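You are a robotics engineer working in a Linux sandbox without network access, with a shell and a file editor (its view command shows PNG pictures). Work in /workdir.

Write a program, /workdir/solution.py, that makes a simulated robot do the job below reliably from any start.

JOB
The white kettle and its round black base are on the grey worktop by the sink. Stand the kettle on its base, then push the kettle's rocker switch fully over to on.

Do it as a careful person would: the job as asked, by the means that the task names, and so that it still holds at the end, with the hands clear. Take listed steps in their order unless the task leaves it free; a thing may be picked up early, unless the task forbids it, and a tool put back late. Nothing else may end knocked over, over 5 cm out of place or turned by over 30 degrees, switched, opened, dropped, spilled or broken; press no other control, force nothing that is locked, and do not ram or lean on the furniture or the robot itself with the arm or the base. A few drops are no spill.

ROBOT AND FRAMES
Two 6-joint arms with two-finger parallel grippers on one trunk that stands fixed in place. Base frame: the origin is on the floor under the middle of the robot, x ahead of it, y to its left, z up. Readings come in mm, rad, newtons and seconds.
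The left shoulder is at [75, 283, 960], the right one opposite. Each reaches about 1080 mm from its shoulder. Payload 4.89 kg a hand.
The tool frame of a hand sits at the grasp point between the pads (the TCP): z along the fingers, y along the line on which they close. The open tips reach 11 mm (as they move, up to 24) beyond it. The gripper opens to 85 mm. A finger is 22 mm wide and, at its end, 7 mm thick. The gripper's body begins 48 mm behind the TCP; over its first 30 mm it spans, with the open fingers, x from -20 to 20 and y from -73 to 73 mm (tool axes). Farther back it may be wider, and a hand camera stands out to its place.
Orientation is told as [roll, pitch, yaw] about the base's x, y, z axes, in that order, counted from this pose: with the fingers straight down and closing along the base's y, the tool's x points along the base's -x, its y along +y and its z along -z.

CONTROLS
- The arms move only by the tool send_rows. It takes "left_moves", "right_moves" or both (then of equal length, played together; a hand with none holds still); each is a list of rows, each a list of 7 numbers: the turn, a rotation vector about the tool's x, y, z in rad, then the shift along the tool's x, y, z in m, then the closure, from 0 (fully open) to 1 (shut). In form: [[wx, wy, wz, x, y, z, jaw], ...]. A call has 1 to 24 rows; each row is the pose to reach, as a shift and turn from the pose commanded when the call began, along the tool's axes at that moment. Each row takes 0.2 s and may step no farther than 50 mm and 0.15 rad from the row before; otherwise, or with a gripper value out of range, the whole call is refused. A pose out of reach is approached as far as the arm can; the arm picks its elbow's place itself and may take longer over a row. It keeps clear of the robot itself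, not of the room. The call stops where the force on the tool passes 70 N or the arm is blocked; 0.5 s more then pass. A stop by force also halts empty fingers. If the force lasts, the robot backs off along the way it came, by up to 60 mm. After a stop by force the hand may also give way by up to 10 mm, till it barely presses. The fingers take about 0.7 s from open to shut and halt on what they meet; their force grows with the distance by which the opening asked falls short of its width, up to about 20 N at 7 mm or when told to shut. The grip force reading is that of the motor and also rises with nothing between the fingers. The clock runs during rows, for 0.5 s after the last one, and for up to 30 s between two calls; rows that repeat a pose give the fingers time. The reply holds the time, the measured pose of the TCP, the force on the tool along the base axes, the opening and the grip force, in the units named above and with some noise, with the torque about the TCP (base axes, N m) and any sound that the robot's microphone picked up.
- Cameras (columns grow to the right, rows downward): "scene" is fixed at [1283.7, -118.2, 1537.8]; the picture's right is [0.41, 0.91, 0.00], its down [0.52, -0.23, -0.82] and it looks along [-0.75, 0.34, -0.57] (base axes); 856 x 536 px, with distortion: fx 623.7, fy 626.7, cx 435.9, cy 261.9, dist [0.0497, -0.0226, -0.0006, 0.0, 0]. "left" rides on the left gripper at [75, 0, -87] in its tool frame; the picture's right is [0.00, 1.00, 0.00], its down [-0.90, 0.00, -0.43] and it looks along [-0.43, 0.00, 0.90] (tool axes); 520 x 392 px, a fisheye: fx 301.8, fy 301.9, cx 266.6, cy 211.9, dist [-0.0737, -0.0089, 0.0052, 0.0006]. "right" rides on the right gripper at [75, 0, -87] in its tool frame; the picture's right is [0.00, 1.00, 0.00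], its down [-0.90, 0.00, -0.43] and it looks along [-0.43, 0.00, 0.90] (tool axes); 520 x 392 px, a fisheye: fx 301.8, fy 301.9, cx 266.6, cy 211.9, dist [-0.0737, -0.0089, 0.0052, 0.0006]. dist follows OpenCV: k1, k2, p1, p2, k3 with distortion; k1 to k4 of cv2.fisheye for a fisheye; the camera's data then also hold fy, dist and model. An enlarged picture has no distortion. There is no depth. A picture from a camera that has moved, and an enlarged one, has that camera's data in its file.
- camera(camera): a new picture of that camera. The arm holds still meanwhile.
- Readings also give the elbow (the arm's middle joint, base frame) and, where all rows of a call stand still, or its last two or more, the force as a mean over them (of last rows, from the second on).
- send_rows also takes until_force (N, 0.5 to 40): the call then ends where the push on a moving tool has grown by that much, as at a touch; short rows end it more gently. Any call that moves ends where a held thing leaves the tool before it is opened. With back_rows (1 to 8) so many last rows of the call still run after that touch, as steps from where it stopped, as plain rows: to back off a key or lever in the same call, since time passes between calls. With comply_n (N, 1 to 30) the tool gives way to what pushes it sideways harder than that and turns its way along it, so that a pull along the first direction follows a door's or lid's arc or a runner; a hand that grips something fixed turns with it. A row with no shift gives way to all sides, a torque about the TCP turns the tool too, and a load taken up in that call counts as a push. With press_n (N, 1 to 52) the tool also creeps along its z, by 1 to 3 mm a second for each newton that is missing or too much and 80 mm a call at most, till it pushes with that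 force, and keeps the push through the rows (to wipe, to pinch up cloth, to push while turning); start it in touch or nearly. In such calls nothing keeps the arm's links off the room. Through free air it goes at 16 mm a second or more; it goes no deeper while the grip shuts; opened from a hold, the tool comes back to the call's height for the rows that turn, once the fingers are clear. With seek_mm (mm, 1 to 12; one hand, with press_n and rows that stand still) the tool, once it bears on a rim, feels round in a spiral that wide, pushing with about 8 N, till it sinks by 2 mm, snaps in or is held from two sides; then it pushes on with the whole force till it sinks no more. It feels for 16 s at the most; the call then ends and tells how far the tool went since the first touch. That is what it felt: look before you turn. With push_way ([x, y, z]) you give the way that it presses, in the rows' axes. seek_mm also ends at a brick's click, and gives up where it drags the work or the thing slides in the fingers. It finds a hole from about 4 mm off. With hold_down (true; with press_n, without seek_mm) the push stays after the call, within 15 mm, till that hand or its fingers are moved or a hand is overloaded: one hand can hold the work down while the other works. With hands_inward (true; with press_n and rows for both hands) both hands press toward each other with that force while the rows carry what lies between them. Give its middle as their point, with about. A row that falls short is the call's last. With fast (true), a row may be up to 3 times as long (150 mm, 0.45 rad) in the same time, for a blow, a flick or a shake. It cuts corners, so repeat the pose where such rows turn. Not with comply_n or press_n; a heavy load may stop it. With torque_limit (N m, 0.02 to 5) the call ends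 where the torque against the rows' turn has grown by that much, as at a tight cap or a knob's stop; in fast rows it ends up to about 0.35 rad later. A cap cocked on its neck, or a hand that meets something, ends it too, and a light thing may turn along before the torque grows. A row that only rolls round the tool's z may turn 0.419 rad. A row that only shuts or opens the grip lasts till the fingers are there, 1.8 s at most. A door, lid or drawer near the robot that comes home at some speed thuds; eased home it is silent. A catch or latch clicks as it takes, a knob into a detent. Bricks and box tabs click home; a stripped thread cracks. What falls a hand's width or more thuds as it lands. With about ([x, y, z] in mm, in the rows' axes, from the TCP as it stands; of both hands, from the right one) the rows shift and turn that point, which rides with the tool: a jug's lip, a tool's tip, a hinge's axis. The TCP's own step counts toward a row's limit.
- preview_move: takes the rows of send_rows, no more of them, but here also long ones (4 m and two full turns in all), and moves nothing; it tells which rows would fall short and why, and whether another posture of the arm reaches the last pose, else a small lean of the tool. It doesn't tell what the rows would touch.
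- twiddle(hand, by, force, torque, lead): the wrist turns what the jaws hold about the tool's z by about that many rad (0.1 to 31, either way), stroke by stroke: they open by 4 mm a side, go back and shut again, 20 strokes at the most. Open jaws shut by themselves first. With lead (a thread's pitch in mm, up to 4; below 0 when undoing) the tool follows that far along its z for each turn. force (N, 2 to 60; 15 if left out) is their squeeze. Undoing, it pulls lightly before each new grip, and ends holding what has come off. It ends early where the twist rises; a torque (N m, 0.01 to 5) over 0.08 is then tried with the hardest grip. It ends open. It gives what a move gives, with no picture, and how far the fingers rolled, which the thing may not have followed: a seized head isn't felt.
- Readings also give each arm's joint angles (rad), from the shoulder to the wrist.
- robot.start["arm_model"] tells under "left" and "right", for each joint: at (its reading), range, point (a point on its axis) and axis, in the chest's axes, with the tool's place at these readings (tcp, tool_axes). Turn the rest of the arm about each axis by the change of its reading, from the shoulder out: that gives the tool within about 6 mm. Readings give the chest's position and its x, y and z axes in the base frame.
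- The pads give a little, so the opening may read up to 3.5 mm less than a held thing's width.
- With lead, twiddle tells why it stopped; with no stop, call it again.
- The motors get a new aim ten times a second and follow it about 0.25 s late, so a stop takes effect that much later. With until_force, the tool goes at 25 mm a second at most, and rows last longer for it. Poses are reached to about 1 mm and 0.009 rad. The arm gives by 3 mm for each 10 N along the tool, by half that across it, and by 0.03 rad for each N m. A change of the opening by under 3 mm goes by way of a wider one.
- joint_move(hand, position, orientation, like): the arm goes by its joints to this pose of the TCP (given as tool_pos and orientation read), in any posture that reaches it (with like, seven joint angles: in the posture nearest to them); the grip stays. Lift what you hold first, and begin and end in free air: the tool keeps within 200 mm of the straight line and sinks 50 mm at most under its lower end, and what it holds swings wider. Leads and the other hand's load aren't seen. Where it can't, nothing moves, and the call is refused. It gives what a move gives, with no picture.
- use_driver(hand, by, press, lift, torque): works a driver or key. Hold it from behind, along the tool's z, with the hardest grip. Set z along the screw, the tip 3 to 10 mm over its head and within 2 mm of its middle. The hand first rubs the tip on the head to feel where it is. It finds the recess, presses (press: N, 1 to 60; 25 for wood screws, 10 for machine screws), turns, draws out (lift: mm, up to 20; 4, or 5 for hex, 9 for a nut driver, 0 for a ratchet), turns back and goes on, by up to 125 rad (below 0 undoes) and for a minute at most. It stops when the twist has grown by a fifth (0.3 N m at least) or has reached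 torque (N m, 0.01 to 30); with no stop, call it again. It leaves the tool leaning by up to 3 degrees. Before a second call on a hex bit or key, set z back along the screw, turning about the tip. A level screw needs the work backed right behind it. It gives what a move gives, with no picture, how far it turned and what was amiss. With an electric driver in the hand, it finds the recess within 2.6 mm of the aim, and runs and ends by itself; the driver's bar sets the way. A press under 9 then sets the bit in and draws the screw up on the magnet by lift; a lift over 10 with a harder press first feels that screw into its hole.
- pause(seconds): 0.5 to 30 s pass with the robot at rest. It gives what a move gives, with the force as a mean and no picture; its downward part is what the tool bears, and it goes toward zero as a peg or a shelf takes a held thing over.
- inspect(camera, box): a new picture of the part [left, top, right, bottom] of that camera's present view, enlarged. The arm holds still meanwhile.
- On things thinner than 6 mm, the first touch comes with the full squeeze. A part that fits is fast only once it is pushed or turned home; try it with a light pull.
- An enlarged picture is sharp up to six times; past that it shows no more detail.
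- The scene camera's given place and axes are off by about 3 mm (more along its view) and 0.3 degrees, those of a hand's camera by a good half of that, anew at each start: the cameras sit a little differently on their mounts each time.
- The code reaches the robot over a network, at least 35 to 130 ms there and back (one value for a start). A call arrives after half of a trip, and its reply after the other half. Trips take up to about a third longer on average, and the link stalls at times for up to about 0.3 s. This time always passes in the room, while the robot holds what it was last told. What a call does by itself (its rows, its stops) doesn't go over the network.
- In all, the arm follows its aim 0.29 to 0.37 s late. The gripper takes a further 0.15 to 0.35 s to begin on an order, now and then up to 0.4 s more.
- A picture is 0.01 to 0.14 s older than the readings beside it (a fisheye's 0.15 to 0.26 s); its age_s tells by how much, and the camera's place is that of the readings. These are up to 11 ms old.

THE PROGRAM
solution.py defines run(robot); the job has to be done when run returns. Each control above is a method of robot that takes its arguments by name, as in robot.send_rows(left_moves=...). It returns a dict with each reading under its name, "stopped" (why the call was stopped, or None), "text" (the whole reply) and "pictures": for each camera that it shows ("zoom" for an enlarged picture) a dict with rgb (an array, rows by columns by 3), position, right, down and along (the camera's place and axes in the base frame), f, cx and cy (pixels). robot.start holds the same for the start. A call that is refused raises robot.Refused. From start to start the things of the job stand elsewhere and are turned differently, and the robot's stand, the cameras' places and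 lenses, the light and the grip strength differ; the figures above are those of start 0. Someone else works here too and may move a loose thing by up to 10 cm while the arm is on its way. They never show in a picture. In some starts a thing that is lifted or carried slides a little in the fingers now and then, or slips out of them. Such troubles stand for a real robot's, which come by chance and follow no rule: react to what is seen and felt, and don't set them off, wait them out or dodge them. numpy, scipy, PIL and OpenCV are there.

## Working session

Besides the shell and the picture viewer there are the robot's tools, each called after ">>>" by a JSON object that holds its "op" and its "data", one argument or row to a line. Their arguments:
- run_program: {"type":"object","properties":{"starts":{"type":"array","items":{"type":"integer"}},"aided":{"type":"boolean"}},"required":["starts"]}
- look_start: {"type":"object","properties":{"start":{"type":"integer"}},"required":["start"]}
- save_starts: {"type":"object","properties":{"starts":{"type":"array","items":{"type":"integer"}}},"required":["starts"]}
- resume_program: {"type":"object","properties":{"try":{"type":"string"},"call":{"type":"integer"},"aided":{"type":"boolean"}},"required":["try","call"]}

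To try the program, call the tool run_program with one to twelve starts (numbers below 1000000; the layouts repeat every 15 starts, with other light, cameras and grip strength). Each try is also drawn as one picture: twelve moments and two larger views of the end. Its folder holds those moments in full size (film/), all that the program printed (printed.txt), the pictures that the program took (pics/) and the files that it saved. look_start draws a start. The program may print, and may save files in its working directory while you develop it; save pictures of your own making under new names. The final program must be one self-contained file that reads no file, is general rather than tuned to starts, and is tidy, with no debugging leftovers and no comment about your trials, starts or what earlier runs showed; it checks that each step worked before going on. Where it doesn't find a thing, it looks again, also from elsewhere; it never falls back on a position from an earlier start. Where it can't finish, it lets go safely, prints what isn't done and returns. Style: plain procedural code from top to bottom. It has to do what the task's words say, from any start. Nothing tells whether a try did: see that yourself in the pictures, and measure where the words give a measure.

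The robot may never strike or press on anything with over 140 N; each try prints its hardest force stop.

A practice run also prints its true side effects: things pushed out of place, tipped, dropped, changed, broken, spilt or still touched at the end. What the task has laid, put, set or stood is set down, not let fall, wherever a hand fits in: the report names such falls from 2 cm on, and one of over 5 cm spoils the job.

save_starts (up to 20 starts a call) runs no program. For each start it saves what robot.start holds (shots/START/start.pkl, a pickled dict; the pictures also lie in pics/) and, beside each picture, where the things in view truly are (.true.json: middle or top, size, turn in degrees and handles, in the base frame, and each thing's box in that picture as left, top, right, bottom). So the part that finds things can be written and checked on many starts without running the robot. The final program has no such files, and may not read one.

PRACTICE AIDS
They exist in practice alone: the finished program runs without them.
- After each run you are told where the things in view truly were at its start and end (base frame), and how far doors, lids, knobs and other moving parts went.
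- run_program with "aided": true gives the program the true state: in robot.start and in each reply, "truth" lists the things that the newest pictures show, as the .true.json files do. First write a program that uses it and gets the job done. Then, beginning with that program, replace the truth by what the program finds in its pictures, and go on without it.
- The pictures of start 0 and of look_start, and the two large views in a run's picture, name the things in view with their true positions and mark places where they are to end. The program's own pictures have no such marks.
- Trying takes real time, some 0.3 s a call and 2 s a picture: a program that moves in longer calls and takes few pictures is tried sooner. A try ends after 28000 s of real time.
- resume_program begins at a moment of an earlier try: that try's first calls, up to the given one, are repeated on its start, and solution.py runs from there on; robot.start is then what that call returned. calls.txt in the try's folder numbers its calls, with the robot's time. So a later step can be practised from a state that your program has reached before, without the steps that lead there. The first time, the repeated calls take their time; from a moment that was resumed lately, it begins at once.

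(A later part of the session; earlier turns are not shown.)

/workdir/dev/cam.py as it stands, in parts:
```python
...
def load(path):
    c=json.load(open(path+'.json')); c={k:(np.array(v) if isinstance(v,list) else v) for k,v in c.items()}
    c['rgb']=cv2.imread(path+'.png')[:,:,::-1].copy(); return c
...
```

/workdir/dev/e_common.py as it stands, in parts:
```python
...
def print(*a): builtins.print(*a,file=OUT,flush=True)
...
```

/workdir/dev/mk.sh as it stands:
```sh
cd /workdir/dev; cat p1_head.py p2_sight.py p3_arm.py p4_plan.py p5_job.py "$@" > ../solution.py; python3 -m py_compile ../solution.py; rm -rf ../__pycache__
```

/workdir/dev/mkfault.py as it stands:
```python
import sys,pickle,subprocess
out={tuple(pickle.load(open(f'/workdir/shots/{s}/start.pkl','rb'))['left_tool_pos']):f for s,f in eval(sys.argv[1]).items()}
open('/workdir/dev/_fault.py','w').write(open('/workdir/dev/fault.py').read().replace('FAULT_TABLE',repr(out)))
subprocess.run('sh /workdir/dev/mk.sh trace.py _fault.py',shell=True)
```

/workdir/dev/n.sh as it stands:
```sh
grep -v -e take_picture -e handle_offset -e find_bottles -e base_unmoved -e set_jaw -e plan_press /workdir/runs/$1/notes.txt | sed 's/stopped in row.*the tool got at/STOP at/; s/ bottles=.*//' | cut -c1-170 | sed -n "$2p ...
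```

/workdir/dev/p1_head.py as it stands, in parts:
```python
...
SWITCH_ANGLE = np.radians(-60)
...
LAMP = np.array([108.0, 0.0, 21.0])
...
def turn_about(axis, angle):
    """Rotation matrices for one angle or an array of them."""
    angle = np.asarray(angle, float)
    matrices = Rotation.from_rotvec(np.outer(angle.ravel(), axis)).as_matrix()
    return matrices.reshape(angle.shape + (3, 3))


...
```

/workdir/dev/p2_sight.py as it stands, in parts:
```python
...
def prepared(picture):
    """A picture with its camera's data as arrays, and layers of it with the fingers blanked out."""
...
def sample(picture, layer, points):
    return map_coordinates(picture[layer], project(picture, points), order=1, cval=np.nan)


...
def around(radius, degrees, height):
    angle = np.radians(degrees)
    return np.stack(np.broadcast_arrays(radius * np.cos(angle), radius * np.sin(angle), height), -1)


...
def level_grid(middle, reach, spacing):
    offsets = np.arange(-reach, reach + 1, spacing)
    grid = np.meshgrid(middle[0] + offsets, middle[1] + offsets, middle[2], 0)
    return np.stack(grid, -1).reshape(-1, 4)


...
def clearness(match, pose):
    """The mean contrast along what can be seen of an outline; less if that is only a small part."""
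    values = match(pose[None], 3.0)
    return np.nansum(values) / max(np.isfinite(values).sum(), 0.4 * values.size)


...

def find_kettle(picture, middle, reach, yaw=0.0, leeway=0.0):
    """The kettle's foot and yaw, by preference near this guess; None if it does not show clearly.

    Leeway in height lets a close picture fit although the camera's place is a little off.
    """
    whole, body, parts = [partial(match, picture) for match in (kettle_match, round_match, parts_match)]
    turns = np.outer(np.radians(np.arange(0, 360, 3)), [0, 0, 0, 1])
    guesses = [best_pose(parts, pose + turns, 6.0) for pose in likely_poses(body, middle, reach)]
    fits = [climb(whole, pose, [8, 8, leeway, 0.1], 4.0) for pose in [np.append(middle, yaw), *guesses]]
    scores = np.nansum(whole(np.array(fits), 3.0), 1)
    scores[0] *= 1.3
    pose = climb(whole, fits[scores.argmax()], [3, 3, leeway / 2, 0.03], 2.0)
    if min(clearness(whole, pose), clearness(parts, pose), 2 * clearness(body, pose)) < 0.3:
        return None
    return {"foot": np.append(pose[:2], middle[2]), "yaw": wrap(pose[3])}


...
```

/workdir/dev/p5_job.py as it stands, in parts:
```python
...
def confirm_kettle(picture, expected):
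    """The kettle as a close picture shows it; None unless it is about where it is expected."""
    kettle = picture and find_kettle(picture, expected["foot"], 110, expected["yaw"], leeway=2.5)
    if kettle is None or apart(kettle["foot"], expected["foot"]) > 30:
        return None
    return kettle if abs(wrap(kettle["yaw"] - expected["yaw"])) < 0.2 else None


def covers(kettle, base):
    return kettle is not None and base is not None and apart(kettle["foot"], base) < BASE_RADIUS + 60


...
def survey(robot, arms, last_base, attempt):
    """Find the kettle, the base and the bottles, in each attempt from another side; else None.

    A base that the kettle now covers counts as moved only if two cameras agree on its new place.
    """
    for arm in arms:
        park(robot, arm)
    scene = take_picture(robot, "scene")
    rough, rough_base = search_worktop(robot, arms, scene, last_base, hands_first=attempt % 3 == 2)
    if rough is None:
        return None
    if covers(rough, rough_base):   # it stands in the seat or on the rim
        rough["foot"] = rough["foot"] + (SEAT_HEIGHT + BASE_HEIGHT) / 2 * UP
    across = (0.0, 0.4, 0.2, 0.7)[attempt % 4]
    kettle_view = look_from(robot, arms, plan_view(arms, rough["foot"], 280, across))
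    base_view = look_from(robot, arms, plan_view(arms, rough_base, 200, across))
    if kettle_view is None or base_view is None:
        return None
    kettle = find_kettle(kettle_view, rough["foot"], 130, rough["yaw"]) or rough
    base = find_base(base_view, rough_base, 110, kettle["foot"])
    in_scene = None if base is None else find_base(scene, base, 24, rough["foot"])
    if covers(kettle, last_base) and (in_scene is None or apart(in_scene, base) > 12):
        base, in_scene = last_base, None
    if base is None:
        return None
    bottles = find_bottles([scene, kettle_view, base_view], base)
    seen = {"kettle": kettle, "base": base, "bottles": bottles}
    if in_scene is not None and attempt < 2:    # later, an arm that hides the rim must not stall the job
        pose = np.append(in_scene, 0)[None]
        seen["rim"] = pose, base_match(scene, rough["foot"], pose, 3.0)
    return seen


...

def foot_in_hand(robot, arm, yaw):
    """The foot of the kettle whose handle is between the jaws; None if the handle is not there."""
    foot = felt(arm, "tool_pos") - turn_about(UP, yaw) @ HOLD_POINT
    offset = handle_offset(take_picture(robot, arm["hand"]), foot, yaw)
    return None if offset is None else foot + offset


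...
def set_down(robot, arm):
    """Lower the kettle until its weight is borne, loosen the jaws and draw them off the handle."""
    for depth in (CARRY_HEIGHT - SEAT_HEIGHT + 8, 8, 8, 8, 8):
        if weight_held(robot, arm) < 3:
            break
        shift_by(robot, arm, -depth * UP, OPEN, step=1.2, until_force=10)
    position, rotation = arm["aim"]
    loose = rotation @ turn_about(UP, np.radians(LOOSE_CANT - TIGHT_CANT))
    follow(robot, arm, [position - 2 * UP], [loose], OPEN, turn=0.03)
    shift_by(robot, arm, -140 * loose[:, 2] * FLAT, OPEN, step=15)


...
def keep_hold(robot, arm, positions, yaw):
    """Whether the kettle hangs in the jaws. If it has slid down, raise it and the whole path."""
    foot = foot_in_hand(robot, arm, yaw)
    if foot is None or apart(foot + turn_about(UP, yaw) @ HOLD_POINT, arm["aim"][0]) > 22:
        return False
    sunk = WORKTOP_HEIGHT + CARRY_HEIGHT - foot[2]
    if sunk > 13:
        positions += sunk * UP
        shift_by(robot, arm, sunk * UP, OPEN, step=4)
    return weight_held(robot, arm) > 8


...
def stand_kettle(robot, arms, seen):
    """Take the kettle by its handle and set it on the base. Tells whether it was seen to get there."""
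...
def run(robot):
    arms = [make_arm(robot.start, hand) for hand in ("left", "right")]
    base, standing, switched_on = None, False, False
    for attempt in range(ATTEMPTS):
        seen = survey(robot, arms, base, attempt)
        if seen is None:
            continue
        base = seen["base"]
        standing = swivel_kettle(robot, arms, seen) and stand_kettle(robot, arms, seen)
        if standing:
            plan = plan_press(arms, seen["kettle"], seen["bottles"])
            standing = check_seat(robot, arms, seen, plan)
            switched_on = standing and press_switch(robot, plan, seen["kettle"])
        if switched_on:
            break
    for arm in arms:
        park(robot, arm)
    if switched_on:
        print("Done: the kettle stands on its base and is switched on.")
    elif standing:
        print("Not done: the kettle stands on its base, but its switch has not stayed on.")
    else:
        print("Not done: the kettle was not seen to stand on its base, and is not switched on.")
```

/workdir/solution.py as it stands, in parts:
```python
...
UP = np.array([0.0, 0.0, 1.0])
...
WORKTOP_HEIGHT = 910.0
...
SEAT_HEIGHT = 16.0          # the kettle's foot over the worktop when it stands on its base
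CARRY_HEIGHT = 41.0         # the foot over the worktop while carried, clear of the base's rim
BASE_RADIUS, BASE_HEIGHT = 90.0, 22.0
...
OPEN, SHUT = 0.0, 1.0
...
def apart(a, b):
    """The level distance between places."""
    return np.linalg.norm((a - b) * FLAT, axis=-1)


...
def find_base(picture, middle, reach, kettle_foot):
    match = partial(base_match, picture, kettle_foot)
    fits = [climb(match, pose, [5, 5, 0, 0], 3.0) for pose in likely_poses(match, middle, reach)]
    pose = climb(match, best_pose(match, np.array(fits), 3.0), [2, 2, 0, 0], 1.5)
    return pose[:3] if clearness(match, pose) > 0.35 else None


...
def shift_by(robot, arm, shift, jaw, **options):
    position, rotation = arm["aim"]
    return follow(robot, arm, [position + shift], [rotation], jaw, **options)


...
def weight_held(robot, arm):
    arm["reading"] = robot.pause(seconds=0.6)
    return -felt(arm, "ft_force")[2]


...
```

>>> {"op": "run_program", "data": {
  "starts": [42,30,31,35,43]
}}

```text
start 42: the program ran to its end; ended at 234 s after 126 calls; force stops 0; side effects: none; picture: runs/032_start42/film.png
truly, at the start (base frame, mm): kettle middle [686.0, 252.0, 1008.0], turned -158.0 degrees; kettle base top [976.0, 224.0, 927.0], turned -135.0 degrees; kettle switch middle [628.0, 333.0, 932.0], turned to -0.0 degrees (shut 0.0, open 14.0); dish soap pump middle [690.0, 498.0, 1101.0], slid to -0.0 (shut 0.0, open 12.0); kettle lid middle [712.0, 262.0, 1109.0], turned to -0.0 degrees (shut 0.0, open 82.0); dish soap bottle middle [699.0, 501.0, 996.0], turned -20.0 degrees; tap spout middle [531.0, 883.0, 1182.0], turned to 0.0 degrees (shut 0.0, open 60.0)
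truly, at the end (base frame, mm): kettle middle [949.0, 198.0, 1028.0], turned -67.0 degrees; kettle switch middle [863.0, 139.0, 958.0], turned to -0.0 degrees (shut 0.0, open 14.0); dish soap pump middle [690.0, 498.0, 1101.0], slid to -0.0 (shut 0.0, open 12.0)
truly, parts that move: kettle switch turns from 0 (shut) to 14 (open) degrees: -0 at the start, -0 to -0 on the way, -0 at the end; dish soap pump slides from 0 (shut) to 12 (open) mm: -0 at the start, -0 to -0 on the way, -0 at the end; kettle lid turns from 0 (shut) to 82 (open) degrees: -0 at the start, -0 to -0 on the way, -0 at the end; tap spout turns from 0 (shut) to 60 (open) degrees: 0 at the start, 0 to 0 on the way, 0 at the end; spray bottle trigger turns from 0 (shut) to 20 (open) degrees: -0 at the start, -0 to -0 on the way, -0 at the end
fault ('slip', 3, 22)
Not done: the kettle was not seen to stand on its base, and is not switched on.

start 30: the program ran to its end; ended at 386 s after 172 calls; force stops 0; side effects: none; picture: runs/032_start30/film.png
truly, at the start (base frame, mm): kettle middle [727.0, 179.0, 1008.0], turned 127.0 degrees; kettle base top [940.0, 259.0, 927.0], turned -135.0 degrees; kettle switch middle [789.0, 256.0, 932.0], turned to -0.0 degrees (shut 0.0, open 14.0); dish soap pump middle [655.0, 533.0, 1101.0], slid to -0.0 (shut 0.0, open 12.0); dish soap bottle middle [663.0, 536.0, 996.0], turned -20.0 degrees; kettle lid middle [743.0, 156.0, 1109.0], turned to -0.0 degrees (shut 0.0, open 82.0); sponge middle [778.0, 637.0, 926.0]
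truly, at the end (base frame, mm): kettle middle [840.0, 133.0, 1019.0], turned -52.0 degrees; kettle base top [942.0, 259.0, 927.0], turned -136.0 degrees; kettle switch middle [789.0, 67.0, 925.0], turned to -0.0 degrees (shut 0.0, open 14.0); dish soap pump middle [655.0, 533.0, 1101.0], slid to -0.0 (shut 0.0, open 12.0)
truly, parts that move: kettle switch turns from 0 (shut) to 14 (open) degrees: -0 at the start, -0 to -0 on the way, -0 at the end; dish soap pump slides from 0 (shut) to 12 (open) mm: -0 at the start, -0 to -0 on the way, -0 at the end; kettle lid turns from 0 (shut) to 82 (open) degrees: -0 at the start, -0 to 11.8 on the way, -0 at the end; spray bottle trigger turns from 0 (shut) to 20 (open) degrees: -0 at the start, -0 to -0 on the way, -0 at the end
fault ('slip', 2, 22)
Not done: the kettle was not seen to stand on its base, and is not switched on.

start 31: the program ran to its end; ended at 260 s after 114 calls; force stops 0; side effects: none; picture: runs/032_start31/film.png
truly, at the start (base frame, mm): kettle middle [632.0, 317.0, 1008.0], turned 153.0 degrees; kettle base top [1033.0, 243.0, 927.0], turned 0.0 degrees; kettle switch middle [655.0, 414.0, 932.0], turned to -0.0 degrees (shut 0.0, open 14.0); dish soap pump middle [655.0, 533.0, 1101.0], slid to -0.0 (shut 0.0, open 12.0); kettle lid middle [657.0, 304.0, 1109.0], turned to -0.0 degrees (shut 0.0, open 82.0); dish soap bottle middle [663.0, 536.0, 996.0], turned -20.0 degrees
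truly, at the end (base frame, mm): kettle middle [1024.0, 212.0, 1024.0], turned -105.0 degrees; kettle switch middle [925.0, 213.0, 939.0], turned to 14.0 degrees (shut 0.0, open 14.0); dish soap pump middle [655.0, 533.0, 1101.0], slid to -0.0 (shut 0.0, open 12.0)
truly, parts that move: kettle switch turns from 0 (shut) to 14 (open) degrees: -0 at the start, -0 to 14 on the way, 14 at the end; dish soap pump slides from 0 (shut) to 12 (open) mm: -0 at the start, -0 to -0 on the way, -0 at the end; kettle lid turns from 0 (shut) to 82 (open) degrees: -0 at the start, -0 to -0 on the way, -0 at the end; spray bottle trigger turns from 0 (shut) to 20 (open) degrees: -0 at the start, -0 to -0 on the way, -0 at the end
fault ('miss', -25, 10)
Done: the kettle stands on its base and is switched on.

start 35: the program ran to its end; ended at 168 s after 71 calls; force stops 0; side effects: none; picture: runs/032_start35/film.png
truly, at the start (base frame, mm): kettle middle [701.0, 247.0, 1008.0], turned 45.0 degrees; kettle base top [945.0, 289.0, 927.0], turned 136.0 degrees; kettle switch middle [786.0, 195.0, 932.0], turned to -0.0 degrees (shut 0.0, open 14.0); kettle lid middle [681.0, 228.0, 1109.0], turned to -0.0 degrees (shut 0.0, open 82.0); dish soap pump middle [620.0, 568.0, 1101.0], slid to -0.0 (shut 0.0, open 12.0); dish soap bottle middle [628.0, 571.0, 996.0], turned -20.0 degrees
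truly, at the end (base frame, mm): kettle middle [935.0, 259.0, 1024.0], turned -99.0 degrees; kettle switch middle [837.0, 251.0, 939.0], turned to 14.0 degrees (shut 0.0, open 14.0); dish soap pump middle [620.0, 568.0, 1101.0], slid to -0.0 (shut 0.0, open 12.0)
truly, parts that move: kettle switch turns from 0 (shut) to 14 (open) degrees: -0 at the start, -0 to 14 on the way, 14 at the end; kettle lid turns from 0 (shut) to 82 (open) degrees: -0 at the start, -0 to -0 on the way, -0 at the end; dish soap pump slides from 0 (shut) to 12 (open) mm: -0 at the start, -0 to -0 on the way, -0 at the end; spray bottle trigger turns from 0 (shut) to 20 (open) degrees: -0 at the start, -0 to -0 on the way, -0 at the end
fault ('slip', 1, 22)
Done: the kettle stands on its base and is switched on.

start 43: the program ran to its end; ended at 167 s after 74 calls; force stops 0; side effects: none; picture: runs/032_start43/film.png
truly, at the start (base frame, mm): kettle middle [736.0, 97.0, 1008.0], turned -50.0 degrees; kettle base top [976.0, 224.0, 927.0], turned -135.0 degrees; kettle switch middle [678.0, 16.0, 932.0], turned to -0.0 degrees (shut 0.0, open 14.0); kettle lid middle [719.0, 119.0, 1109.0], turned to -0.0 degrees (shut 0.0, open 82.0); dish soap pump middle [690.0, 498.0, 1101.0], slid to -0.0 (shut 0.0, open 12.0)
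truly, at the end (base frame, mm): kettle middle [967.0, 196.0, 1024.0], turned -107.0 degrees; kettle switch middle [869.0, 202.0, 939.0], turned to 14.0 degrees (shut 0.0, open 14.0); dish soap pump middle [690.0, 498.0, 1101.0], slid to -0.0 (shut 0.0, open 12.0)
truly, parts that move: kettle switch turns from 0 (shut) to 14 (open) degrees: -0 at the start, -0 to 14 on the way, 14 at the end; kettle lid turns from 0 (shut) to 82 (open) degrees: -0 at the start, -0 to -0 on the way, -0 at the end; dish soap pump slides from 0 (shut) to 12 (open) mm: -0 at the start, -0 to -0 on the way, -0 at the end; spray bottle trigger turns from 0 (shut) to 20 (open) degrees: -0 at the start, -0 to -0 on the way, -0 at the end
fault ('slip', 3, 20)
Done: the kettle stands on its base and is switched on.
```

```bash
cd /workdir && for s in 42 30 35 43; do echo "== $s"; sh dev/n.sh 032_start$s 13,200 | grep -v -e plan_swivel -e swivel_kettle -e find_base -e 'stand_kettle False' | cut -c1-100 | head -$([ $s = 42 -o $s = 30 ] && echo 28 || echo 10) | sed 's/find_kettle/K/; s/weight_held/W/; s/foot_in_hand/H/' | tr '\n' ';' | tr -s ' '; echo; done; cat > dev/t23.py <<'EOF'
import pickle,numpy as np
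from PIL import Image
ims=[]
for s,n in ((42,-1),(30,-1)):
    L=open(f'/workdir/runs/032_start{s}/notes.txt').read().split('\n'); log=pickle.load(open(f'/workdir/runs/032_start{s}/log.pkl','rb'))
    i=[i for i,l in enumerate(L) if l.startswith('carry_over')][0]
    n=[int(l.split('#')[1].split()[0]) for l in L[:i] if l.startswith('take_picture') and 'scene' not in l][-1]
    ims.append((255*(log[n]['pic']['rgb']/255.)**.7).astype(np.uint8))
Image.fromarray(np.hstack(ims)).save('/workdir/dev/v.png')
EOF
python3 dev/t23.py
```

```text
== 42
take_hold True ;H [713.9 266. 950.8] ;W 13.8 ;H [796.8 253.4 953.4] ;W 13.4 ;H [890.8 239.6 947.1] ;W 13.4 ;H [983.7 225.5 946.6] ;W 0.1 ;W 1. ;carry_over False ;W 0.6 ;K None ;K {foot=[987.2 226.8 910. ] yaw=-71.9} [4.3 3.1 5.7] ;K {foot=[934.6 229.3 929. ] yaw=-66.6} [5.6 4.3 7.1] ;survey {kettle={foot=[934.6 229.3 929. ] yaw=-66.6} base=[976.6 226.1 910. ];K {foot=[987.5 227. 910. ] yaw=-71.8} [4.2 3.1 5.6] ;K {foot=[934.3 229.5 929. ] yaw=-66.3} [5.5 4.1 7.1] ;survey {kettle={foot=[934.3 229.5 929. ] yaw=-66.3} base=[976.6 226.1 910. ];K None ;K {foot=[987.6 226.7 910. ] yaw=-71.7} [4.3 3.1 5.7] ;K {foot=[934.7 229.1 929. ] yaw=-66.7} [5.6 4.2 7.2] ;survey {kettle={foot=[934.7 229.1 929. ] yaw=-66.7} base=[976.6 226.1 910. ];K None ;K {foot=[986.7 226.8 910. ] yaw=-71.6} [4.3 3.1 5.7] ;K {foot=[948.5 225.3 929. ] yaw=-67.4} [4.6 3.8 5.5] ;survey {kettle={foot=[948.5 225.3 929. ] yaw=-67.4} base=[976.6 226.1 910. ];swing_over False left refused 1 None to [ 496. 173. 1270.] ;
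== 30
take_hold True ;H [747.9 151. 944.5] ;W 14. ;H [810.7 189.9 944.4] ;W 13.5 ;follow False STOP at [ 790.4 78.1 1063.2] F [-0.9 -2.6 -4.3] for [ 842. 106. 1060.] ;H [860.5 185.3 938.2] ;W 3.3 ;carry_over False ;W 3.7 ;follow False STOP at [ 789.4 76. 1059.8] F [-3. -2.6 -1.2] for [ 790. 78. 1030.] ;W -1.1 ;K {foot=[810.9 192.8 910. ] yaw=-100.6} [3.4 3.1 3.9] ;K {foot=[805.6 180.1 929. ] yaw=-93.7} [3.1 2.7 3.5] ;survey {kettle={foot=[805.6 180.1 929. ] yaw=-93.7} base=[939.8 260.4 910. ];K {foot=[801.4 174.5 929. ] yaw=-87.} [3.9 3.3 4.6] ;H [829.6 175.4 912.3] ;take_hold True ;H [862. 176.2 929.7] ;W 1.7 ;carry_over False ;W 1.5 ;K None ;K None ;K {foot=[836.4 174.5 910. ] yaw=-55.3} [3.7 2.4 5.3] ;K None ;survey {kettle={foot=[836.4 174.5 929. ] yaw=-55.3} base=[940.5 261.3 910. ];K None ;
== 35
take_hold True ;H [678.2 223.4 950.5] ;W 13.9 ;H [775.2 242.9 948.2] ;W 13.7 ;H [861.9 266.8 948.1] ;W 13.2 ;H [948.2 289.2 946.5] ;W 14. ;carry_over True ;
== 43
take_hold True ;H [717.7 119.4 949.8] ;W 14.1 ;H [804.1 156.4 949.6] ;W 13.5 ;H [893.4 190. 951. ] ;W 14.8 ;H [994.4 219.9 935.6] ;W 14. ;carry_over True ;
```

View /workdir/dev/v.png

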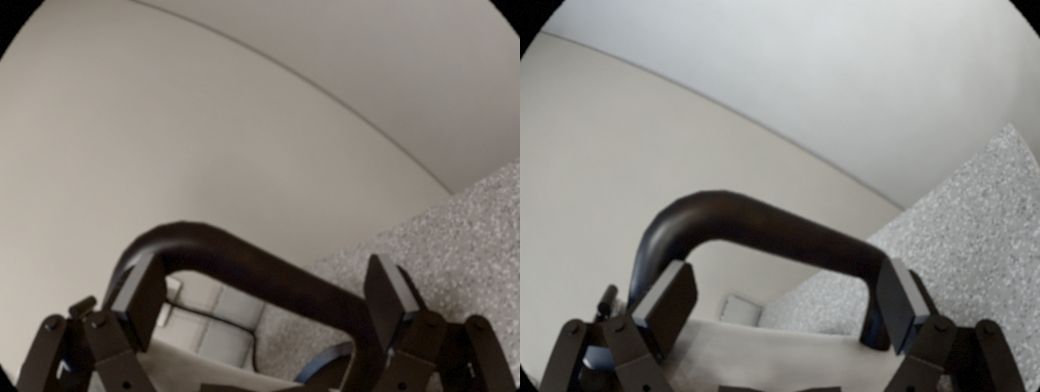

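```bash
cd /workdir && python3 - <<'EOF'
def edit(p,pairs):
    s=open(p).read()
    for a,b in pairs:
        assert s.count(a)==1,a
        s=s.replace(a,b)
    open(p,'w').write(s)
edit('dev/p5_job.py',[
('''    sunk = WORKTOP_HEIGHT + CARRY_HEIGHT - foot[2]
    if sunk > 13:
        positions += sunk * UP
        shift_by(robot, arm, sunk * UP, OPEN, step=4)
    return weight_held(robot, arm) > 8
''','''    if foot[2] > WORKTOP_HEIGHT + BASE_HEIGHT + 6 and weight_held(robot, arm) > 10:
        return True
    positions += 30 * UP
    shift_by(robot, arm, 30 * UP, OPEN, step=4)
    return weight_held(robot, arm) > 10
'''),
("for depth in (CARRY_HEIGHT - SEAT_HEIGHT + 8, 8, 8, 8, 8):","for depth in [CARRY_HEIGHT - SEAT_HEIGHT + 8] + [8] * 12:"),
])
EOF
python3 dev/mkfault.py '{42:("slip",3,22),30:("slip",2,22),43:("slip",3,22),39:("slip",2,22)}' && grep -c "30 \* UP" solution.py
```

```text
2
```

>>> {"op": "run_program", "data": {
  "starts": [42,30,43,39]
}}

```text
start 42: the program ran to its end; ended at 164 s after 74 calls; force stops 0; side effects: none; picture: runs/033_start42/film.png
truly, at the start (base frame, mm): kettle middle [686.0, 252.0, 1008.0], turned -158.0 degrees; kettle base top [976.0, 224.0, 927.0], turned -135.0 degrees; kettle switch middle [628.0, 333.0, 932.0], turned to -0.0 degrees (shut 0.0, open 14.0); dish soap pump middle [690.0, 498.0, 1101.0], slid to -0.0 (shut 0.0, open 12.0); kettle lid middle [712.0, 262.0, 1109.0], turned to -0.0 degrees (shut 0.0, open 82.0); dish soap bottle middle [699.0, 501.0, 996.0], turned -20.0 degrees; tap spout middle [531.0, 883.0, 1182.0], turned to 0.0 degrees (shut 0.0, open 60.0)
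truly, at the end (base frame, mm): kettle middle [976.0, 193.0, 1024.0], turned -92.0 degrees; kettle switch middle [880.0, 172.0, 939.0], turned to 14.0 degrees (shut 0.0, open 14.0); dish soap pump middle [690.0, 498.0, 1101.0], slid to -0.0 (shut 0.0, open 12.0)
truly, parts that move: kettle switch turns from 0 (shut) to 14 (open) degrees: -0 at the start, -0 to 14 on the way, 14 at the end; dish soap pump slides from 0 (shut) to 12 (open) mm: -0 at the start, -0 to -0 on the way, -0 at the end; kettle lid turns from 0 (shut) to 82 (open) degrees: -0 at the start, -0 to -0 on the way, -0 at the end; tap spout turns from 0 (shut) to 60 (open) degrees: 0 at the start, 0 to 0 on the way, 0 at the end; spray bottle trigger turns from 0 (shut) to 20 (open) degrees: -0 at the start, -0 to -0 on the way, -0 at the end
fault ('slip', 3, 22)
Done: the kettle stands on its base and is switched on.

start 30: the program ran to its end; ended at 351 s after 155 calls; force stops 0; side effects: none; picture: runs/033_start30/film.png
truly, at the start (base frame, mm): kettle middle [727.0, 179.0, 1008.0], turned 127.0 degrees; kettle base top [940.0, 259.0, 927.0], turned -135.0 degrees; kettle switch middle [789.0, 256.0, 932.0], turned to -0.0 degrees (shut 0.0, open 14.0); dish soap pump middle [655.0, 533.0, 1101.0], slid to -0.0 (shut 0.0, open 12.0); dish soap bottle middle [663.0, 536.0, 996.0], turned -20.0 degrees; kettle lid middle [743.0, 156.0, 1109.0], turned to -0.0 degrees (shut 0.0, open 82.0); sponge middle [778.0, 637.0, 926.0]
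truly, at the end (base frame, mm): kettle middle [935.0, 230.0, 1024.0], turned -100.0 degrees; kettle switch middle [837.0, 223.0, 938.0], turned to 14.0 degrees (shut 0.0, open 14.0); dish soap pump middle [655.0, 533.0, 1101.0], slid to -0.0 (shut 0.0, open 12.0)
truly, parts that move: kettle switch turns from 0 (shut) to 14 (open) degrees: -0 at the start, -0 to 14 on the way, 14 at the end; dish soap pump slides from 0 (shut) to 12 (open) mm: -0 at the start, -0 to -0 on the way, -0 at the end; kettle lid turns from 0 (shut) to 82 (open) degrees: -0 at the start, -0 to 3 on the way, -0 at the end; spray bottle trigger turns from 0 (shut) to 20 (open) degrees: -0 at the start, -0 to -0 on the way, -0 at the end
fault ('slip', 2, 22)
Done: the kettle stands on its base and is switched on.

start 43: the program ran to its end; ended at 286 s after 121 calls; force stops 0; side effects: none; picture: runs/033_start43/film.png
truly, at the start (base frame, mm): kettle middle [736.0, 97.0, 1008.0], turned -50.0 degrees; kettle base top [976.0, 224.0, 927.0], turned -135.0 degrees; kettle switch middle [678.0, 16.0, 932.0], turned to -0.0 degrees (shut 0.0, open 14.0); kettle lid middle [719.0, 119.0, 1109.0], turned to -0.0 degrees (shut 0.0, open 82.0); dish soap pump middle [690.0, 498.0, 1101.0], slid to -0.0 (shut 0.0, open 12.0)
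truly, at the end (base frame, mm): kettle middle [970.0, 194.0, 1024.0], turned -109.0 degrees; kettle switch middle [872.0, 203.0, 939.0], turned to 14.0 degrees (shut 0.0, open 14.0); dish soap pump middle [690.0, 498.0, 1101.0], slid to -0.0 (shut 0.0, open 12.0)
truly, parts that move: kettle switch turns from 0 (shut) to 14 (open) degrees: -0 at the start, -0 to 14 on the way, 14 at the end; kettle lid turns from 0 (shut) to 82 (open) degrees: -0 at the start, -0 to -0 on the way, -0 at the end; dish soap pump slides from 0 (shut) to 12 (open) mm: -0 at the start, -0 to -0 on the way, -0 at the end; spray bottle trigger turns from 0 (shut) to 20 (open) degrees: -0 at the start, -0 to -0 on the way, -0 at the end
fault ('slip', 3, 22)
Done: the kettle stands on its base and is switched on.

start 39: the program ran to its end; ended at 230 s after 102 calls; force stops 0; side effects: none; picture: runs/033_start39/film.png
truly, at the start (base frame, mm): kettle middle [725.0, -259.0, 1008.0], turned -155.0 degrees; kettle base top [792.0, -545.0, 927.0], turned -125.0 degrees; kettle switch middle [663.0, -182.0, 932.0], turned to -0.0 degrees (shut 0.0, open 14.0); kettle lid middle [751.0, -247.0, 1109.0], turned to -0.0 degrees (shut 0.0, open 82.0)
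truly, at the end (base frame, mm): kettle middle [778.0, -573.0, 1024.0], turned -120.0 degrees; kettle base top [792.0, -545.0, 927.0], turned -125.0 degrees; kettle switch middle [684.0, -545.0, 939.0], turned to 14.0 degrees (shut 0.0, open 14.0)
truly, parts that move: kettle switch turns from 0 (shut) to 14 (open) degrees: -0 at the start, -0 to 14 on the way, 14 at the end; kettle lid turns from 0 (shut) to 82 (open) degrees: -0 at the start, -0 to -0 on the way, -0 at the end; dish soap pump slides from 0 (shut) to 12 (open) mm: -0 at the start, -0 to -0 on the way, -0 at the end; spray bottle trigger turns from 0 (shut) to 20 (open) degrees: -0 at the start, -0 to -0 on the way, -0 at the end
fault ('slip', 2, 22)
Done: the kettle stands on its base and is switched on.
```

```bash
cd /workdir && python3 - <<'EOF'
def edit(p,pairs):
    s=open(p).read()
    for a,b in pairs:
        assert s.count(a)==1,a
        s=s.replace(a,b)
    open(p,'w').write(s)
edit('dev/p5_job.py',[
("    A base that the kettle now covers counts as moved only if two cameras agree on its new place.\n",
 "    A base that the kettle now hides is taken to be where it was last seen.\n"),
('''    base = find_base(base_view, rough_base, 110, kettle["foot"])
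    in_scene = None if base is None else find_base(scene, base, 24, rough["foot"])
    if covers(kettle, last_base) and (in_scene is None or apart(in_scene, base) > 12):
        base, in_scene = last_base, None
    if base is None:
        return None
''','''    hidden = covers(rough, last_base)
    base = last_base if hidden else find_base(base_view, rough_base, 110, kettle["foot"])
    if base is None:
        return None
'''),
('''    if in_scene is not None and attempt < 2:''','''    in_scene = None if hidden else find_base(scene, base, 24, rough["foot"])
    if in_scene is not None and attempt < 2:'''),
('''    base, standing, switched_on = None, False, False
''','''    base = free_place = None
    standing = switched_on = False
'''),
('''        base = seen["base"]
        standing =''','''        base, foot = seen["base"], seen["kettle"]["foot"]
        if not covers(seen["kettle"], base):
            free_place = foot
        elif free_place is not None and apart(foot, base) < 15:
            # It is where it was meant to be, yet something is amiss: take it off and see the base anew.
            stand_kettle(robot, arms, {**seen, "base": free_place})
            standing = False
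            continue
        standing ='''),
])
EOF
python3 dev/mkfault.py '{36:("base",-45,-20),32:("base",25,10),44:("base",20,-60),40:("miss",30,-35)}' && grep -c free_place solution.py
```

```text
4
```

>>> {"op": "run_program", "data": {
  "starts": [36,32,44,40]
}}

```text
start 36: the program ran to its end; ended at 360 s after 164 calls; force stops 0; side effects: none; picture: runs/034_start36/film.png
truly, at the start (base frame, mm): kettle middle [715.0, 182.0, 1008.0], turned 45.0 degrees; kettle base top [905.0, 294.0, 927.0], turned -135.0 degrees; kettle switch middle [801.0, 131.0, 932.0], turned to -0.0 degrees (shut 0.0, open 14.0); kettle lid middle [695.0, 163.0, 1109.0], turned to -0.0 degrees (shut 0.0, open 82.0); dish soap pump middle [620.0, 568.0, 1101.0], slid to -0.0 (shut 0.0, open 12.0); dish soap bottle middle [628.0, 571.0, 996.0], turned -20.0 degrees
truly, at the end (base frame, mm): kettle middle [898.0, 266.0, 1024.0], turned -101.0 degrees; kettle switch middle [799.0, 261.0, 939.0], turned to 14.0 degrees (shut 0.0, open 14.0); dish soap pump middle [620.0, 568.0, 1101.0], slid to -0.0 (shut 0.0, open 12.0)
truly, parts that move: kettle switch turns from 0 (shut) to 14 (open) degrees: -0 at the start, -0 to 14 on the way, 14 at the end; kettle lid turns from 0 (shut) to 82 (open) degrees: -0 at the start, -0 to -0 on the way, -0 at the end; dish soap pump slides from 0 (shut) to 12 (open) mm: -0 at the start, -0 to -0 on the way, -0 at the end; spray bottle trigger turns from 0 (shut) to 20 (open) degrees: -0 at the start, -0 to -0 on the way, -0 at the end
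fault ('base', -45, -20)
Done: the kettle stands on its base and is switched on.

start 32: the program ran to its end; ended at 354 s after 156 calls; force stops 0; side effects: none; picture: runs/034_start32/film.png
truly, at the start (base frame, mm): kettle middle [708.0, 175.0, 1008.0], turned 119.0 degrees; kettle base top [940.0, 259.0, 927.0], turned -135.0 degrees; kettle switch middle [780.0, 244.0, 932.0], turned to -0.0 degrees (shut 0.0, open 14.0); kettle lid middle [721.0, 151.0, 1109.0], turned to -0.0 degrees (shut 0.0, open 82.0); dish soap pump middle [655.0, 533.0, 1101.0], slid to -0.0 (shut 0.0, open 12.0)
truly, at the end (base frame, mm): kettle middle [932.0, 228.0, 1024.0], turned -107.0 degrees; kettle switch middle [834.0, 233.0, 939.0], turned to 14.0 degrees (shut 0.0, open 14.0); dish soap pump middle [655.0, 533.0, 1101.0], slid to -0.0 (shut 0.0, open 12.0)
truly, parts that move: kettle switch turns from 0 (shut) to 14 (open) degrees: -0 at the start, -0 to 14 on the way, 14 at the end; kettle lid turns from 0 (shut) to 82 (open) degrees: -0 at the start, -0 to -0 on the way, -0 at the end; dish soap pump slides from 0 (shut) to 12 (open) mm: -0 at the start, -0 to -0 on the way, -0 at the end; spray bottle trigger turns from 0 (shut) to 20 (open) degrees: -0 at the start, -0 to -0 on the way, -0 at the end
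fault ('base', 25, 10)
Done: the kettle stands on its base and is switched on.

start 44: the program ran to its end; ended at 357 s after 160 calls; force stops 0; side effects: none; picture: runs/034_start44/film.png
truly, at the start (base frame, mm): kettle middle [710.0, 393.0, 1008.0], turned -127.0 degrees; kettle base top [940.0, 330.0, 927.0], turned -135.0 degrees; kettle switch middle [619.0, 432.0, 932.0], turned to -0.0 degrees (shut 0.0, open 14.0); dish soap pump middle [655.0, 604.0, 1101.0], slid to -0.0 (shut 0.0, open 12.0); kettle lid middle [727.0, 415.0, 1109.0], turned to -0.0 degrees (shut 0.0, open 82.0); dish soap bottle middle [663.0, 607.0, 996.0], turned -20.0 degrees
truly, at the end (base frame, mm): kettle middle [934.0, 296.0, 1024.0], turned -97.0 degrees; kettle switch middle [836.0, 285.0, 938.0], turned to 14.0 degrees (shut 0.0, open 14.0); dish soap pump middle [655.0, 604.0, 1101.0], slid to -0.0 (shut 0.0, open 12.0)
truly, parts that move: kettle switch turns from 0 (shut) to 14 (open) degrees: -0 at the start, -0 to 14 on the way, 14 at the end; dish soap pump slides from 0 (shut) to 12 (open) mm: -0 at the start, -0 to -0 on the way, -0 at the end; kettle lid turns from 0 (shut) to 82 (open) degrees: -0 at the start, -0 to -0 on the way, -0 at the end; spray bottle trigger turns from 0 (shut) to 20 (open) degrees: -0 at the start, -0 to -0 on the way, -0 at the end
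fault ('base', 20, -60)
Done: the kettle stands on its base and is switched on.

start 40: the program ran to its end; ended at 260 s after 114 calls; force stops 0; side effects: none; picture: runs/034_start40/film.png
truly, at the start (base frame, mm): kettle middle [696.0, 327.0, 1008.0], turned 133.0 degrees; kettle base top [940.0, 259.0, 927.0], turned -135.0 degrees; kettle switch middle [750.0, 410.0, 932.0], turned to -0.0 degrees (shut 0.0, open 14.0); dish soap pump middle [655.0, 533.0, 1101.0], slid to -0.0 (shut 0.0, open 12.0); kettle lid middle [714.0, 306.0, 1109.0], turned to -0.0 degrees (shut 0.0, open 82.0); dish soap bottle middle [663.0, 536.0, 996.0], turned -20.0 degrees
truly, at the end (base frame, mm): kettle middle [937.0, 228.0, 1024.0], turned -91.0 degrees; kettle switch middle [841.0, 207.0, 939.0], turned to 14.0 degrees (shut 0.0, open 14.0); dish soap pump middle [655.0, 533.0, 1101.0], slid to -0.0 (shut 0.0, open 12.0)
truly, parts that move: kettle switch turns from 0 (shut) to 14 (open) degrees: -0 at the start, -0 to 14 on the way, 14 at the end; dish soap pump slides from 0 (shut) to 12 (open) mm: -0 at the start, -0 to -0 on the way, -0 at the end; kettle lid turns from 0 (shut) to 82 (open) degrees: -0 at the start, -0 to -0 on the way, -0 at the end; spray bottle trigger turns from 0 (shut) to 20 (open) degrees: -0 at the start, -0 to -0 on the way, -0 at the end
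fault ('miss', 30, -35)
Done: the kettle stands on its base and is switched on.
```

```bash
cd /workdir && cat > dev/t24.py <<'EOF'
exec(open('/workdir/dev/ev.py').read())
import re
def kp(l):
    m=re.search(r'foot=\[(.*?)\] yaw=(.*?)}',l); return np.array([*map(float,m[1].split()),np.radians(float(m[2]))])
def cl(l):
    v=[float(x) for x in re.search(r'} \[(.*?)\]',l)[1].split()]; return min(v[0],v[2],2*v[1])/10
def lampval(picture,k):
    middle = k[:3] + turn_about(UP, k[3] + SWITCH_ANGLE) @ LAMP
    spots = level_grid(middle, 8, 1.0)[:, :3]; rings = spots[:, None] + around(7.0, np.arange(0, 360, 30), 0)
    return np.nanmax(sample(picture, "grey", spots) - sample(picture, "grey", rings).max(1))
lit={};unlit={};top=[];after=[];side=[];far=[];bases=[]
for d in sorted(glob.glob('/workdir/runs/02[23789]_*')+glob.glob('/workdir/runs/03*')):
    s=int(d.split('start')[1])
    try: L=open(d+'/notes.txt').read().split('\n'); log=pickle.load(open(d+'/log.pkl','rb'))
    except Exception: continue
    P=lambda l: prepared(log[int(l.split('#')[1].split()[0])]['pic'])
    for i,l in enumerate(L):
        if l.startswith('check_seat True'):
            j=max(j for j in range(i) if L[j].startswith('find_kettle {')); k=kp(L[j]); unlit[s]=round(lampval(P(L[j-1]),k))
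        if l.startswith('lamp_lit True'): lit[s]=round(lampval(P(L[i-1]),k))
    K=[l for l in L if l.startswith('find_kettle')][:5]; B=[l for l in L if l.startswith('find_base')][:2]
    if len(K)==5 and all('{' in k for k in K) and s!=34:
        far.append((cl(K[1]),s)); top.append((cl(K[2]),s)); after.append((cl(K[3]),s)); side.append((cl(K[4]),s)); bases.append((float(B[1].split(']')[1])/10,s))
    else: print('odd',d[14:],[k[12:16] for k in K])
print('lit',len(lit),sorted((v,s) for s,v in lit.items())[:6]); print('unlit',sorted((v,s) for s,v in unlit.items())[-6:])
for n,v in dict(far=far,top=top,after=after,side=side,base=bases).items(): print(n,[(round(a,2),b) for a,b in sorted(set(v))[:6]])
EOF
python3 dev/t24.py
```

```text
odd 023_start110 ['{foo', 'None', 'None', '{foo', '{foo']
odd 027_start1010 ['{foo', 'None', '{foo', '{foo', '{foo']
odd 027_start1017 ['None', '{foo', '{foo', '{foo', '{foo']
odd 028_start34 ['{foo', '{foo', '{foo', '{foo', '{foo']
odd 028_start35 ['{foo', 'None', '{foo', '{foo', '{foo']
odd 028_start36 ['{foo', 'None', '{foo', '{foo', '{foo']
odd 029_start36 ['{foo', 'None', '{foo', '{foo', '{foo']
odd 029_start43 ['{foo', '{foo', '{foo', 'None', '{foo']
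odd 032_start35 ['{foo', 'None', '{foo', '{foo', '{foo']
odd 033_start43 ['{foo', '{foo', '{foo', 'None', '{foo']
odd 034_start36 ['{foo', 'None', '{foo', '{foo', '{foo']
lit 36 [(152, 108), (157, 37), (163, 33), (175, 114), (176, 112), (176, 1008)]
unlit [(0, 1006), (0, 1008), (0, 1012), (0, 1013), (0, 1017), (3, 31)]
far [(0.4, 112), (0.41, 114), (0.41, 1012), (0.42, 39), (0.42, 111), (0.43, 107)]
top [(0.38, 37), (0.39, 43), (0.39, 1012), (0.41, 109), (0.41, 118), (0.42, 112)]
after [(0.26, 43), (0.28, 44), (0.33, 112), (0.34, 118), (0.35, 37), (0.38, 44)]
side [(0.44, 38), (0.48, 112), (0.5, 44), (0.51, 43), (0.51, 44), (0.56, 119)]
base [(0.51, 44), (0.56, 43), (0.56, 105), (0.57, 32), (0.57, 38), (0.57, 118)]
```

```bash
cd /workdir && python3 - <<'EOF'
def edit(p,pairs):
    s=open(p).read()
    for a,b in pairs:
        assert s.count(a)==1,a
        s=s.replace(a,b)
    open(p,'w').write(s)
edit('dev/p2_sight.py',[
("yaw=0.0, leeway=0.0):","yaw=0.0, close=False):"),
('''    Leeway in height lets a close picture fit although the camera's place is a little off.
    """
''','''    A close picture shows less of the outline, and fits only with some leeway in the camera's height.
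    """
    least, leeway = (0.24, 2.5) if close else (0.3, 0.0)
'''),
("2 * clearness(body, pose)) < 0.3:","2 * clearness(body, pose)) < least:"),
])
edit('dev/p5_job.py',[("leeway=2.5)","close=True)")])
EOF
sh dev/mk.sh; sed -n '/^def survey/,$p' solution.py; awk 'length>106{print FILENAME": "FNR": "length}' solution.py; python3 -m pyflakes solution.py 2>&1 | head; python3 - <<'EOF'
import re
s=open('/workdir/solution.py').read()
for n in set(re.findall(r'^def (\w+)',s,re.M))|set(re.findall(r'\b[A-Z][A-Z_]{2,}\b',s)):
    if len(re.findall(r'\b'+n+r'\b',s))<2: print('once:',n)
print(len(s.split('\n')))
EOF
```

```text
def survey(robot, arms, last_base, attempt):
    """Find the kettle, the base and the bottles, in each attempt from another side; else None.

    A base that the kettle now hides is taken to be where it was last seen.
    """
    for arm in arms:
        park(robot, arm)
    scene = take_picture(robot, "scene")
    rough, rough_base = search_worktop(robot, arms, scene, last_base, hands_first=attempt % 3 == 2)
    if rough is None:
        return None
    if covers(rough, rough_base):   # it stands in the seat or on the rim
        rough["foot"] = rough["foot"] + (SEAT_HEIGHT + BASE_HEIGHT) / 2 * UP
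    across = (0.0, 0.4, 0.2, 0.7)[attempt % 4]
    kettle_view = look_from(robot, arms, plan_view(arms, rough["foot"], 280, across))
    base_view = look_from(robot, arms, plan_view(arms, rough_base, 200, across))
    if kettle_view is None or base_view is None:
        return None
    kettle = find_kettle(kettle_view, rough["foot"], 130, rough["yaw"]) or rough
    hidden = covers(rough, last_base)
    base = last_base if hidden else find_base(base_view, rough_base, 110, kettle["foot"])
    if base is None:
        return None
    bottles = find_bottles([scene, kettle_view, base_view], base)
    seen = {"kettle": kettle, "base": base, "bottles": bottles}
    in_scene = None if hidden else find_base(scene, base, 24, rough["foot"])
    if in_scene is not None and attempt < 2:    # later, an arm that hides the rim must not stall the job
        pose = np.append(in_scene, 0)[None]
        seen["rim"] = pose, base_match(scene, rough["foot"], pose, 3.0)
    return seen


def base_unmoved(robot, seen, kettle_foot):
    """Whether the scene camera still shows the base's rim where it did, as far as it can be seen."""
    if "rim" not in seen or apart(kettle_foot, seen["base"]) < 60:
        return True
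    pose, before = seen["rim"]
    now = base_match(take_picture(robot, "scene"), kettle_foot, pose, 3.0)
    return np.nansum(np.minimum(now, before)) >= 0.45 * np.nansum(before[np.isfinite(now)])


def foot_in_hand(robot, arm, yaw):
    """The foot of the kettle whose handle is between the jaws; None if the handle is not there."""
    foot = felt(arm, "tool_pos") - turn_about(UP, yaw) @ HOLD_POINT
    offset = handle_offset(take_picture(robot, arm["hand"]), foot, yaw)
    return None if offset is None else foot + offset


# ---------------------------------------------------------------- the job

def swivel_kettle(robot, arms, seen):
    """If that makes the carry better, pinch the handle and drag it round. Tells whether all is well."""
    things = seen["kettle"], seen["base"], seen["bottles"]
    plan = plan_swivel(arms, *things)
    if covers(seen["kettle"], seen["base"]) or plan["merit"] <= plan_carry(arms, *things)["merit"]:
        return True
    kettle = confirm_kettle(look_from(robot, arms, plan, **seen["kettle"]), seen["kettle"])
    if kettle is None:
        return False
    arm, (positions, rotations) = plan["arm"], plan["path"]
    yaws = np.linspace(0, plan["turn"], 24) + kettle["yaw"]
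    turned = follow(robot, arm, *placed(kettle["foot"], yaws[0], positions, rotations), OPEN,
                    step=10, until_force=6)
    if turned:
        set_jaw(robot, arm, SHUT)
        turned = 17 < felt(arm, "finger_gap") < 30 and follow(
            robot, arm, *placed(kettle["foot"], yaws, positions[-1], rotations[-1]), SHUT, step=12, turn=0.09)
        set_jaw(robot, arm, OPEN)
    shift_by(robot, arm, -90 * arm["aim"][1][:, 2], OPEN)
    expected = {"foot": kettle["foot"], "yaw": wrap(yaws[-1])}
    seen["kettle"] = confirm_kettle(take_picture(robot, arm["hand"]), expected)
    return turned and seen["kettle"] is not None


def take_hold(robot, arm, kettle):
    """Put the open jaws round the handle and cant them tight. Backs out if that does not work."""
    positions, rotations = placed(kettle["foot"], kettle["yaw"], *hold_path())
    entered = follow(robot, arm, positions[1:3], rotations[1:3], OPEN, step=8, until_force=6)
    foot = foot_in_hand(robot, arm, kettle["yaw"]) if entered else None
    if foot is not None:
        if np.linalg.norm(foot - kettle["foot"]) > 7:
            positions[2:] += foot - kettle["foot"]
            kettle["foot"] = foot
        if follow(robot, arm, positions[2:], rotations[2:], OPEN, step=4, turn=0.04):
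            return True
    follow(robot, arm, [arm["aim"][0], positions[0]], rotations[:2], OPEN, step=15, turn=0.04)
    return False


def set_down(robot, arm):
    """Lower the kettle until its weight is borne, loosen the jaws and draw them off the handle."""
    for depth in [CARRY_HEIGHT - SEAT_HEIGHT + 8] + [8] * 12:
        if weight_held(robot, arm) < 3:
            break
        shift_by(robot, arm, -depth * UP, OPEN, step=1.2, until_force=10)
    position, rotation = arm["aim"]
    loose = rotation @ turn_about(UP, np.radians(LOOSE_CANT - TIGHT_CANT))
    follow(robot, arm, [position - 2 * UP], [loose], OPEN, turn=0.03)
    shift_by(robot, arm, -140 * loose[:, 2] * FLAT, OPEN, step=15)


def hanging_yaw(robot, arm):
    """The yaw of the kettle in the hand, from the way in which its weight twists the wrist."""
    torque = np.zeros(3)
    for _ in range(6):
        arm["reading"] = robot.pause(seconds=0.5)
        torque += felt(arm, "wrist_torque")
    return bearing(np.cross(UP, torque))


def keep_hold(robot, arm, positions, yaw):
    """Whether the kettle hangs in the jaws. If it has slid down, raise it and the whole path."""
    foot = foot_in_hand(robot, arm, yaw)
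    if foot is None or apart(foot + turn_about(UP, yaw) @ HOLD_POINT, arm["aim"][0]) > 22:
        return False
    if foot[2] > WORKTOP_HEIGHT + BASE_HEIGHT + 6 and weight_held(robot, arm) > 10:
        return True
    positions += 30 * UP
    shift_by(robot, arm, 30 * UP, OPEN, step=4)
    return weight_held(robot, arm) > 10


def carry_over(robot, arm, seen, feet, yaws):
    """Lift the kettle and carry it along, checking hold and base on the way; if need be, back again."""
    positions, rotations = placed(feet, yaws, HOLD_POINT, hold_path()[1][-1])
    follow(robot, arm, positions[:1], rotations[:1], OPEN, step=4)
    at, unhindered = 0, True
    while keep_hold(robot, arm, positions, yaws[at]) and unhindered and base_unmoved(robot, seen, feet[at]):
        if at == len(feet) - 1:
            return True
        leg = slice(at, at + 9)
        unhindered = follow(robot, arm, positions[leg], rotations[leg], OPEN, turn=0.05, until_force=8)
        at += 8 if unhindered else apart(positions[leg], arm["aim"][0]).argmin()
    if weight_held(robot, arm) > 5:
        follow(robot, arm, positions[at::-1], rotations[at::-1], OPEN, turn=0.05, until_force=8)
    return False


def stand_kettle(robot, arms, seen):
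    """Take the kettle by its handle and set it on the base. Tells whether it was seen to get there."""
    plan = plan_carry(arms, seen["kettle"], seen["base"], seen["bottles"])
    kettle = confirm_kettle(look_from(robot, arms, plan, **seen["kettle"]), seen["kettle"])
    if kettle is None or not take_hold(robot, plan["arm"], kettle):
        return False
    arm, seat = plan["arm"], seen["base"] + SEAT_HEIGHT * UP
    feet, yaws = carry_path(kettle, seat, plan["turn"], plan["bulge"], np.linspace(0, 1, 25))
    if not carry_over(robot, arm, seen, feet, yaws):
        set_down(robot, arm)
        return False
    yaw = yaws[-1] + np.clip(wrap(hanging_yaw(robot, arm) - yaws[-1]), -0.15, 0.15)
    foot = felt(arm, "tool_pos") - turn_about(UP, yaw) @ HOLD_POINT
    shift_by(robot, arm, (seat - foot) * FLAT, OPEN, step=1.5)
    set_down(robot, arm)
    seen["kettle"] = confirm_kettle(take_picture(robot, arm["hand"]), {"foot": seat, "yaw": yaw})
    return seen["kettle"] is not None


def check_seat(robot, arms, seen, plan):
    """From in front of the switch, see whether the kettle stands in the middle of its base."""
    picture = look_from(robot, arms, plan, **seen["kettle"])
    seen["kettle"] = kettle = confirm_kettle(picture, seen["kettle"])
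    if kettle is None or apart(kettle["foot"], seen["base"]) > 15:
        return False
    return rim_all_round(picture, kettle["foot"])


def press_switch(robot, plan, kettle):
    """Push the paddle down with the shut fingertips. Tells whether its lamp has stayed lit."""
    arm, (positions, rotations) = plan["arm"], placed(kettle["foot"], kettle["yaw"], *plan["path"])
    for force in (7, 10, 13):
        set_jaw(robot, arm, SHUT)
        if follow(robot, arm, positions[:2], rotations[:2], SHUT, until_force=6):
            shift_by(robot, arm, -32 * UP, SHUT, step=1.5, until_force=force)
            follow(robot, arm, positions[1:2], rotations[1:2], SHUT)
        follow(robot, arm, positions[:1], rotations[:1], SHUT)
        set_jaw(robot, arm, OPEN)
        if lamp_lit(take_picture(robot, arm["hand"]), kettle):
            return True
    return False


def run(robot):
    arms = [make_arm(robot.start, hand) for hand in ("left", "right")]
    base = free_place = None
    standing = switched_on = False
    for attempt in range(ATTEMPTS):
        seen = survey(robot, arms, base, attempt)
        if seen is None:
            continue
        base, foot = seen["base"], seen["kettle"]["foot"]
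        if not covers(seen["kettle"], base):
            free_place = foot
        elif free_place is not None and apart(foot, base) < 15:
            # It is where it was meant to be, yet something is amiss: take it off and see the base anew.
            stand_kettle(robot, arms, {**seen, "base": free_place})
            standing = False
            continue
        standing = swivel_kettle(robot, arms, seen) and stand_kettle(robot, arms, seen)
        if standing:
            plan = plan_press(arms, seen["kettle"], seen["bottles"])
            standing = check_seat(robot, arms, seen, plan)
            switched_on = standing and press_switch(robot, plan, seen["kettle"])
        if switched_on:
            break
    for arm in arms:
        park(robot, arm)
    if switched_on:
        print("Done: the kettle stands on its base and is switched on.")
    elif standing:
        print("Not done: the kettle stands on its base, but its switch has not stayed on.")
    else:
        print("Not done: the kettle was not seen to stand on its base, and is not switched on.")
solution.py: 731: 110
solution.py: 792: 108
python3.13: No module named pyflakes
once: run
once: ZYZ
877
```

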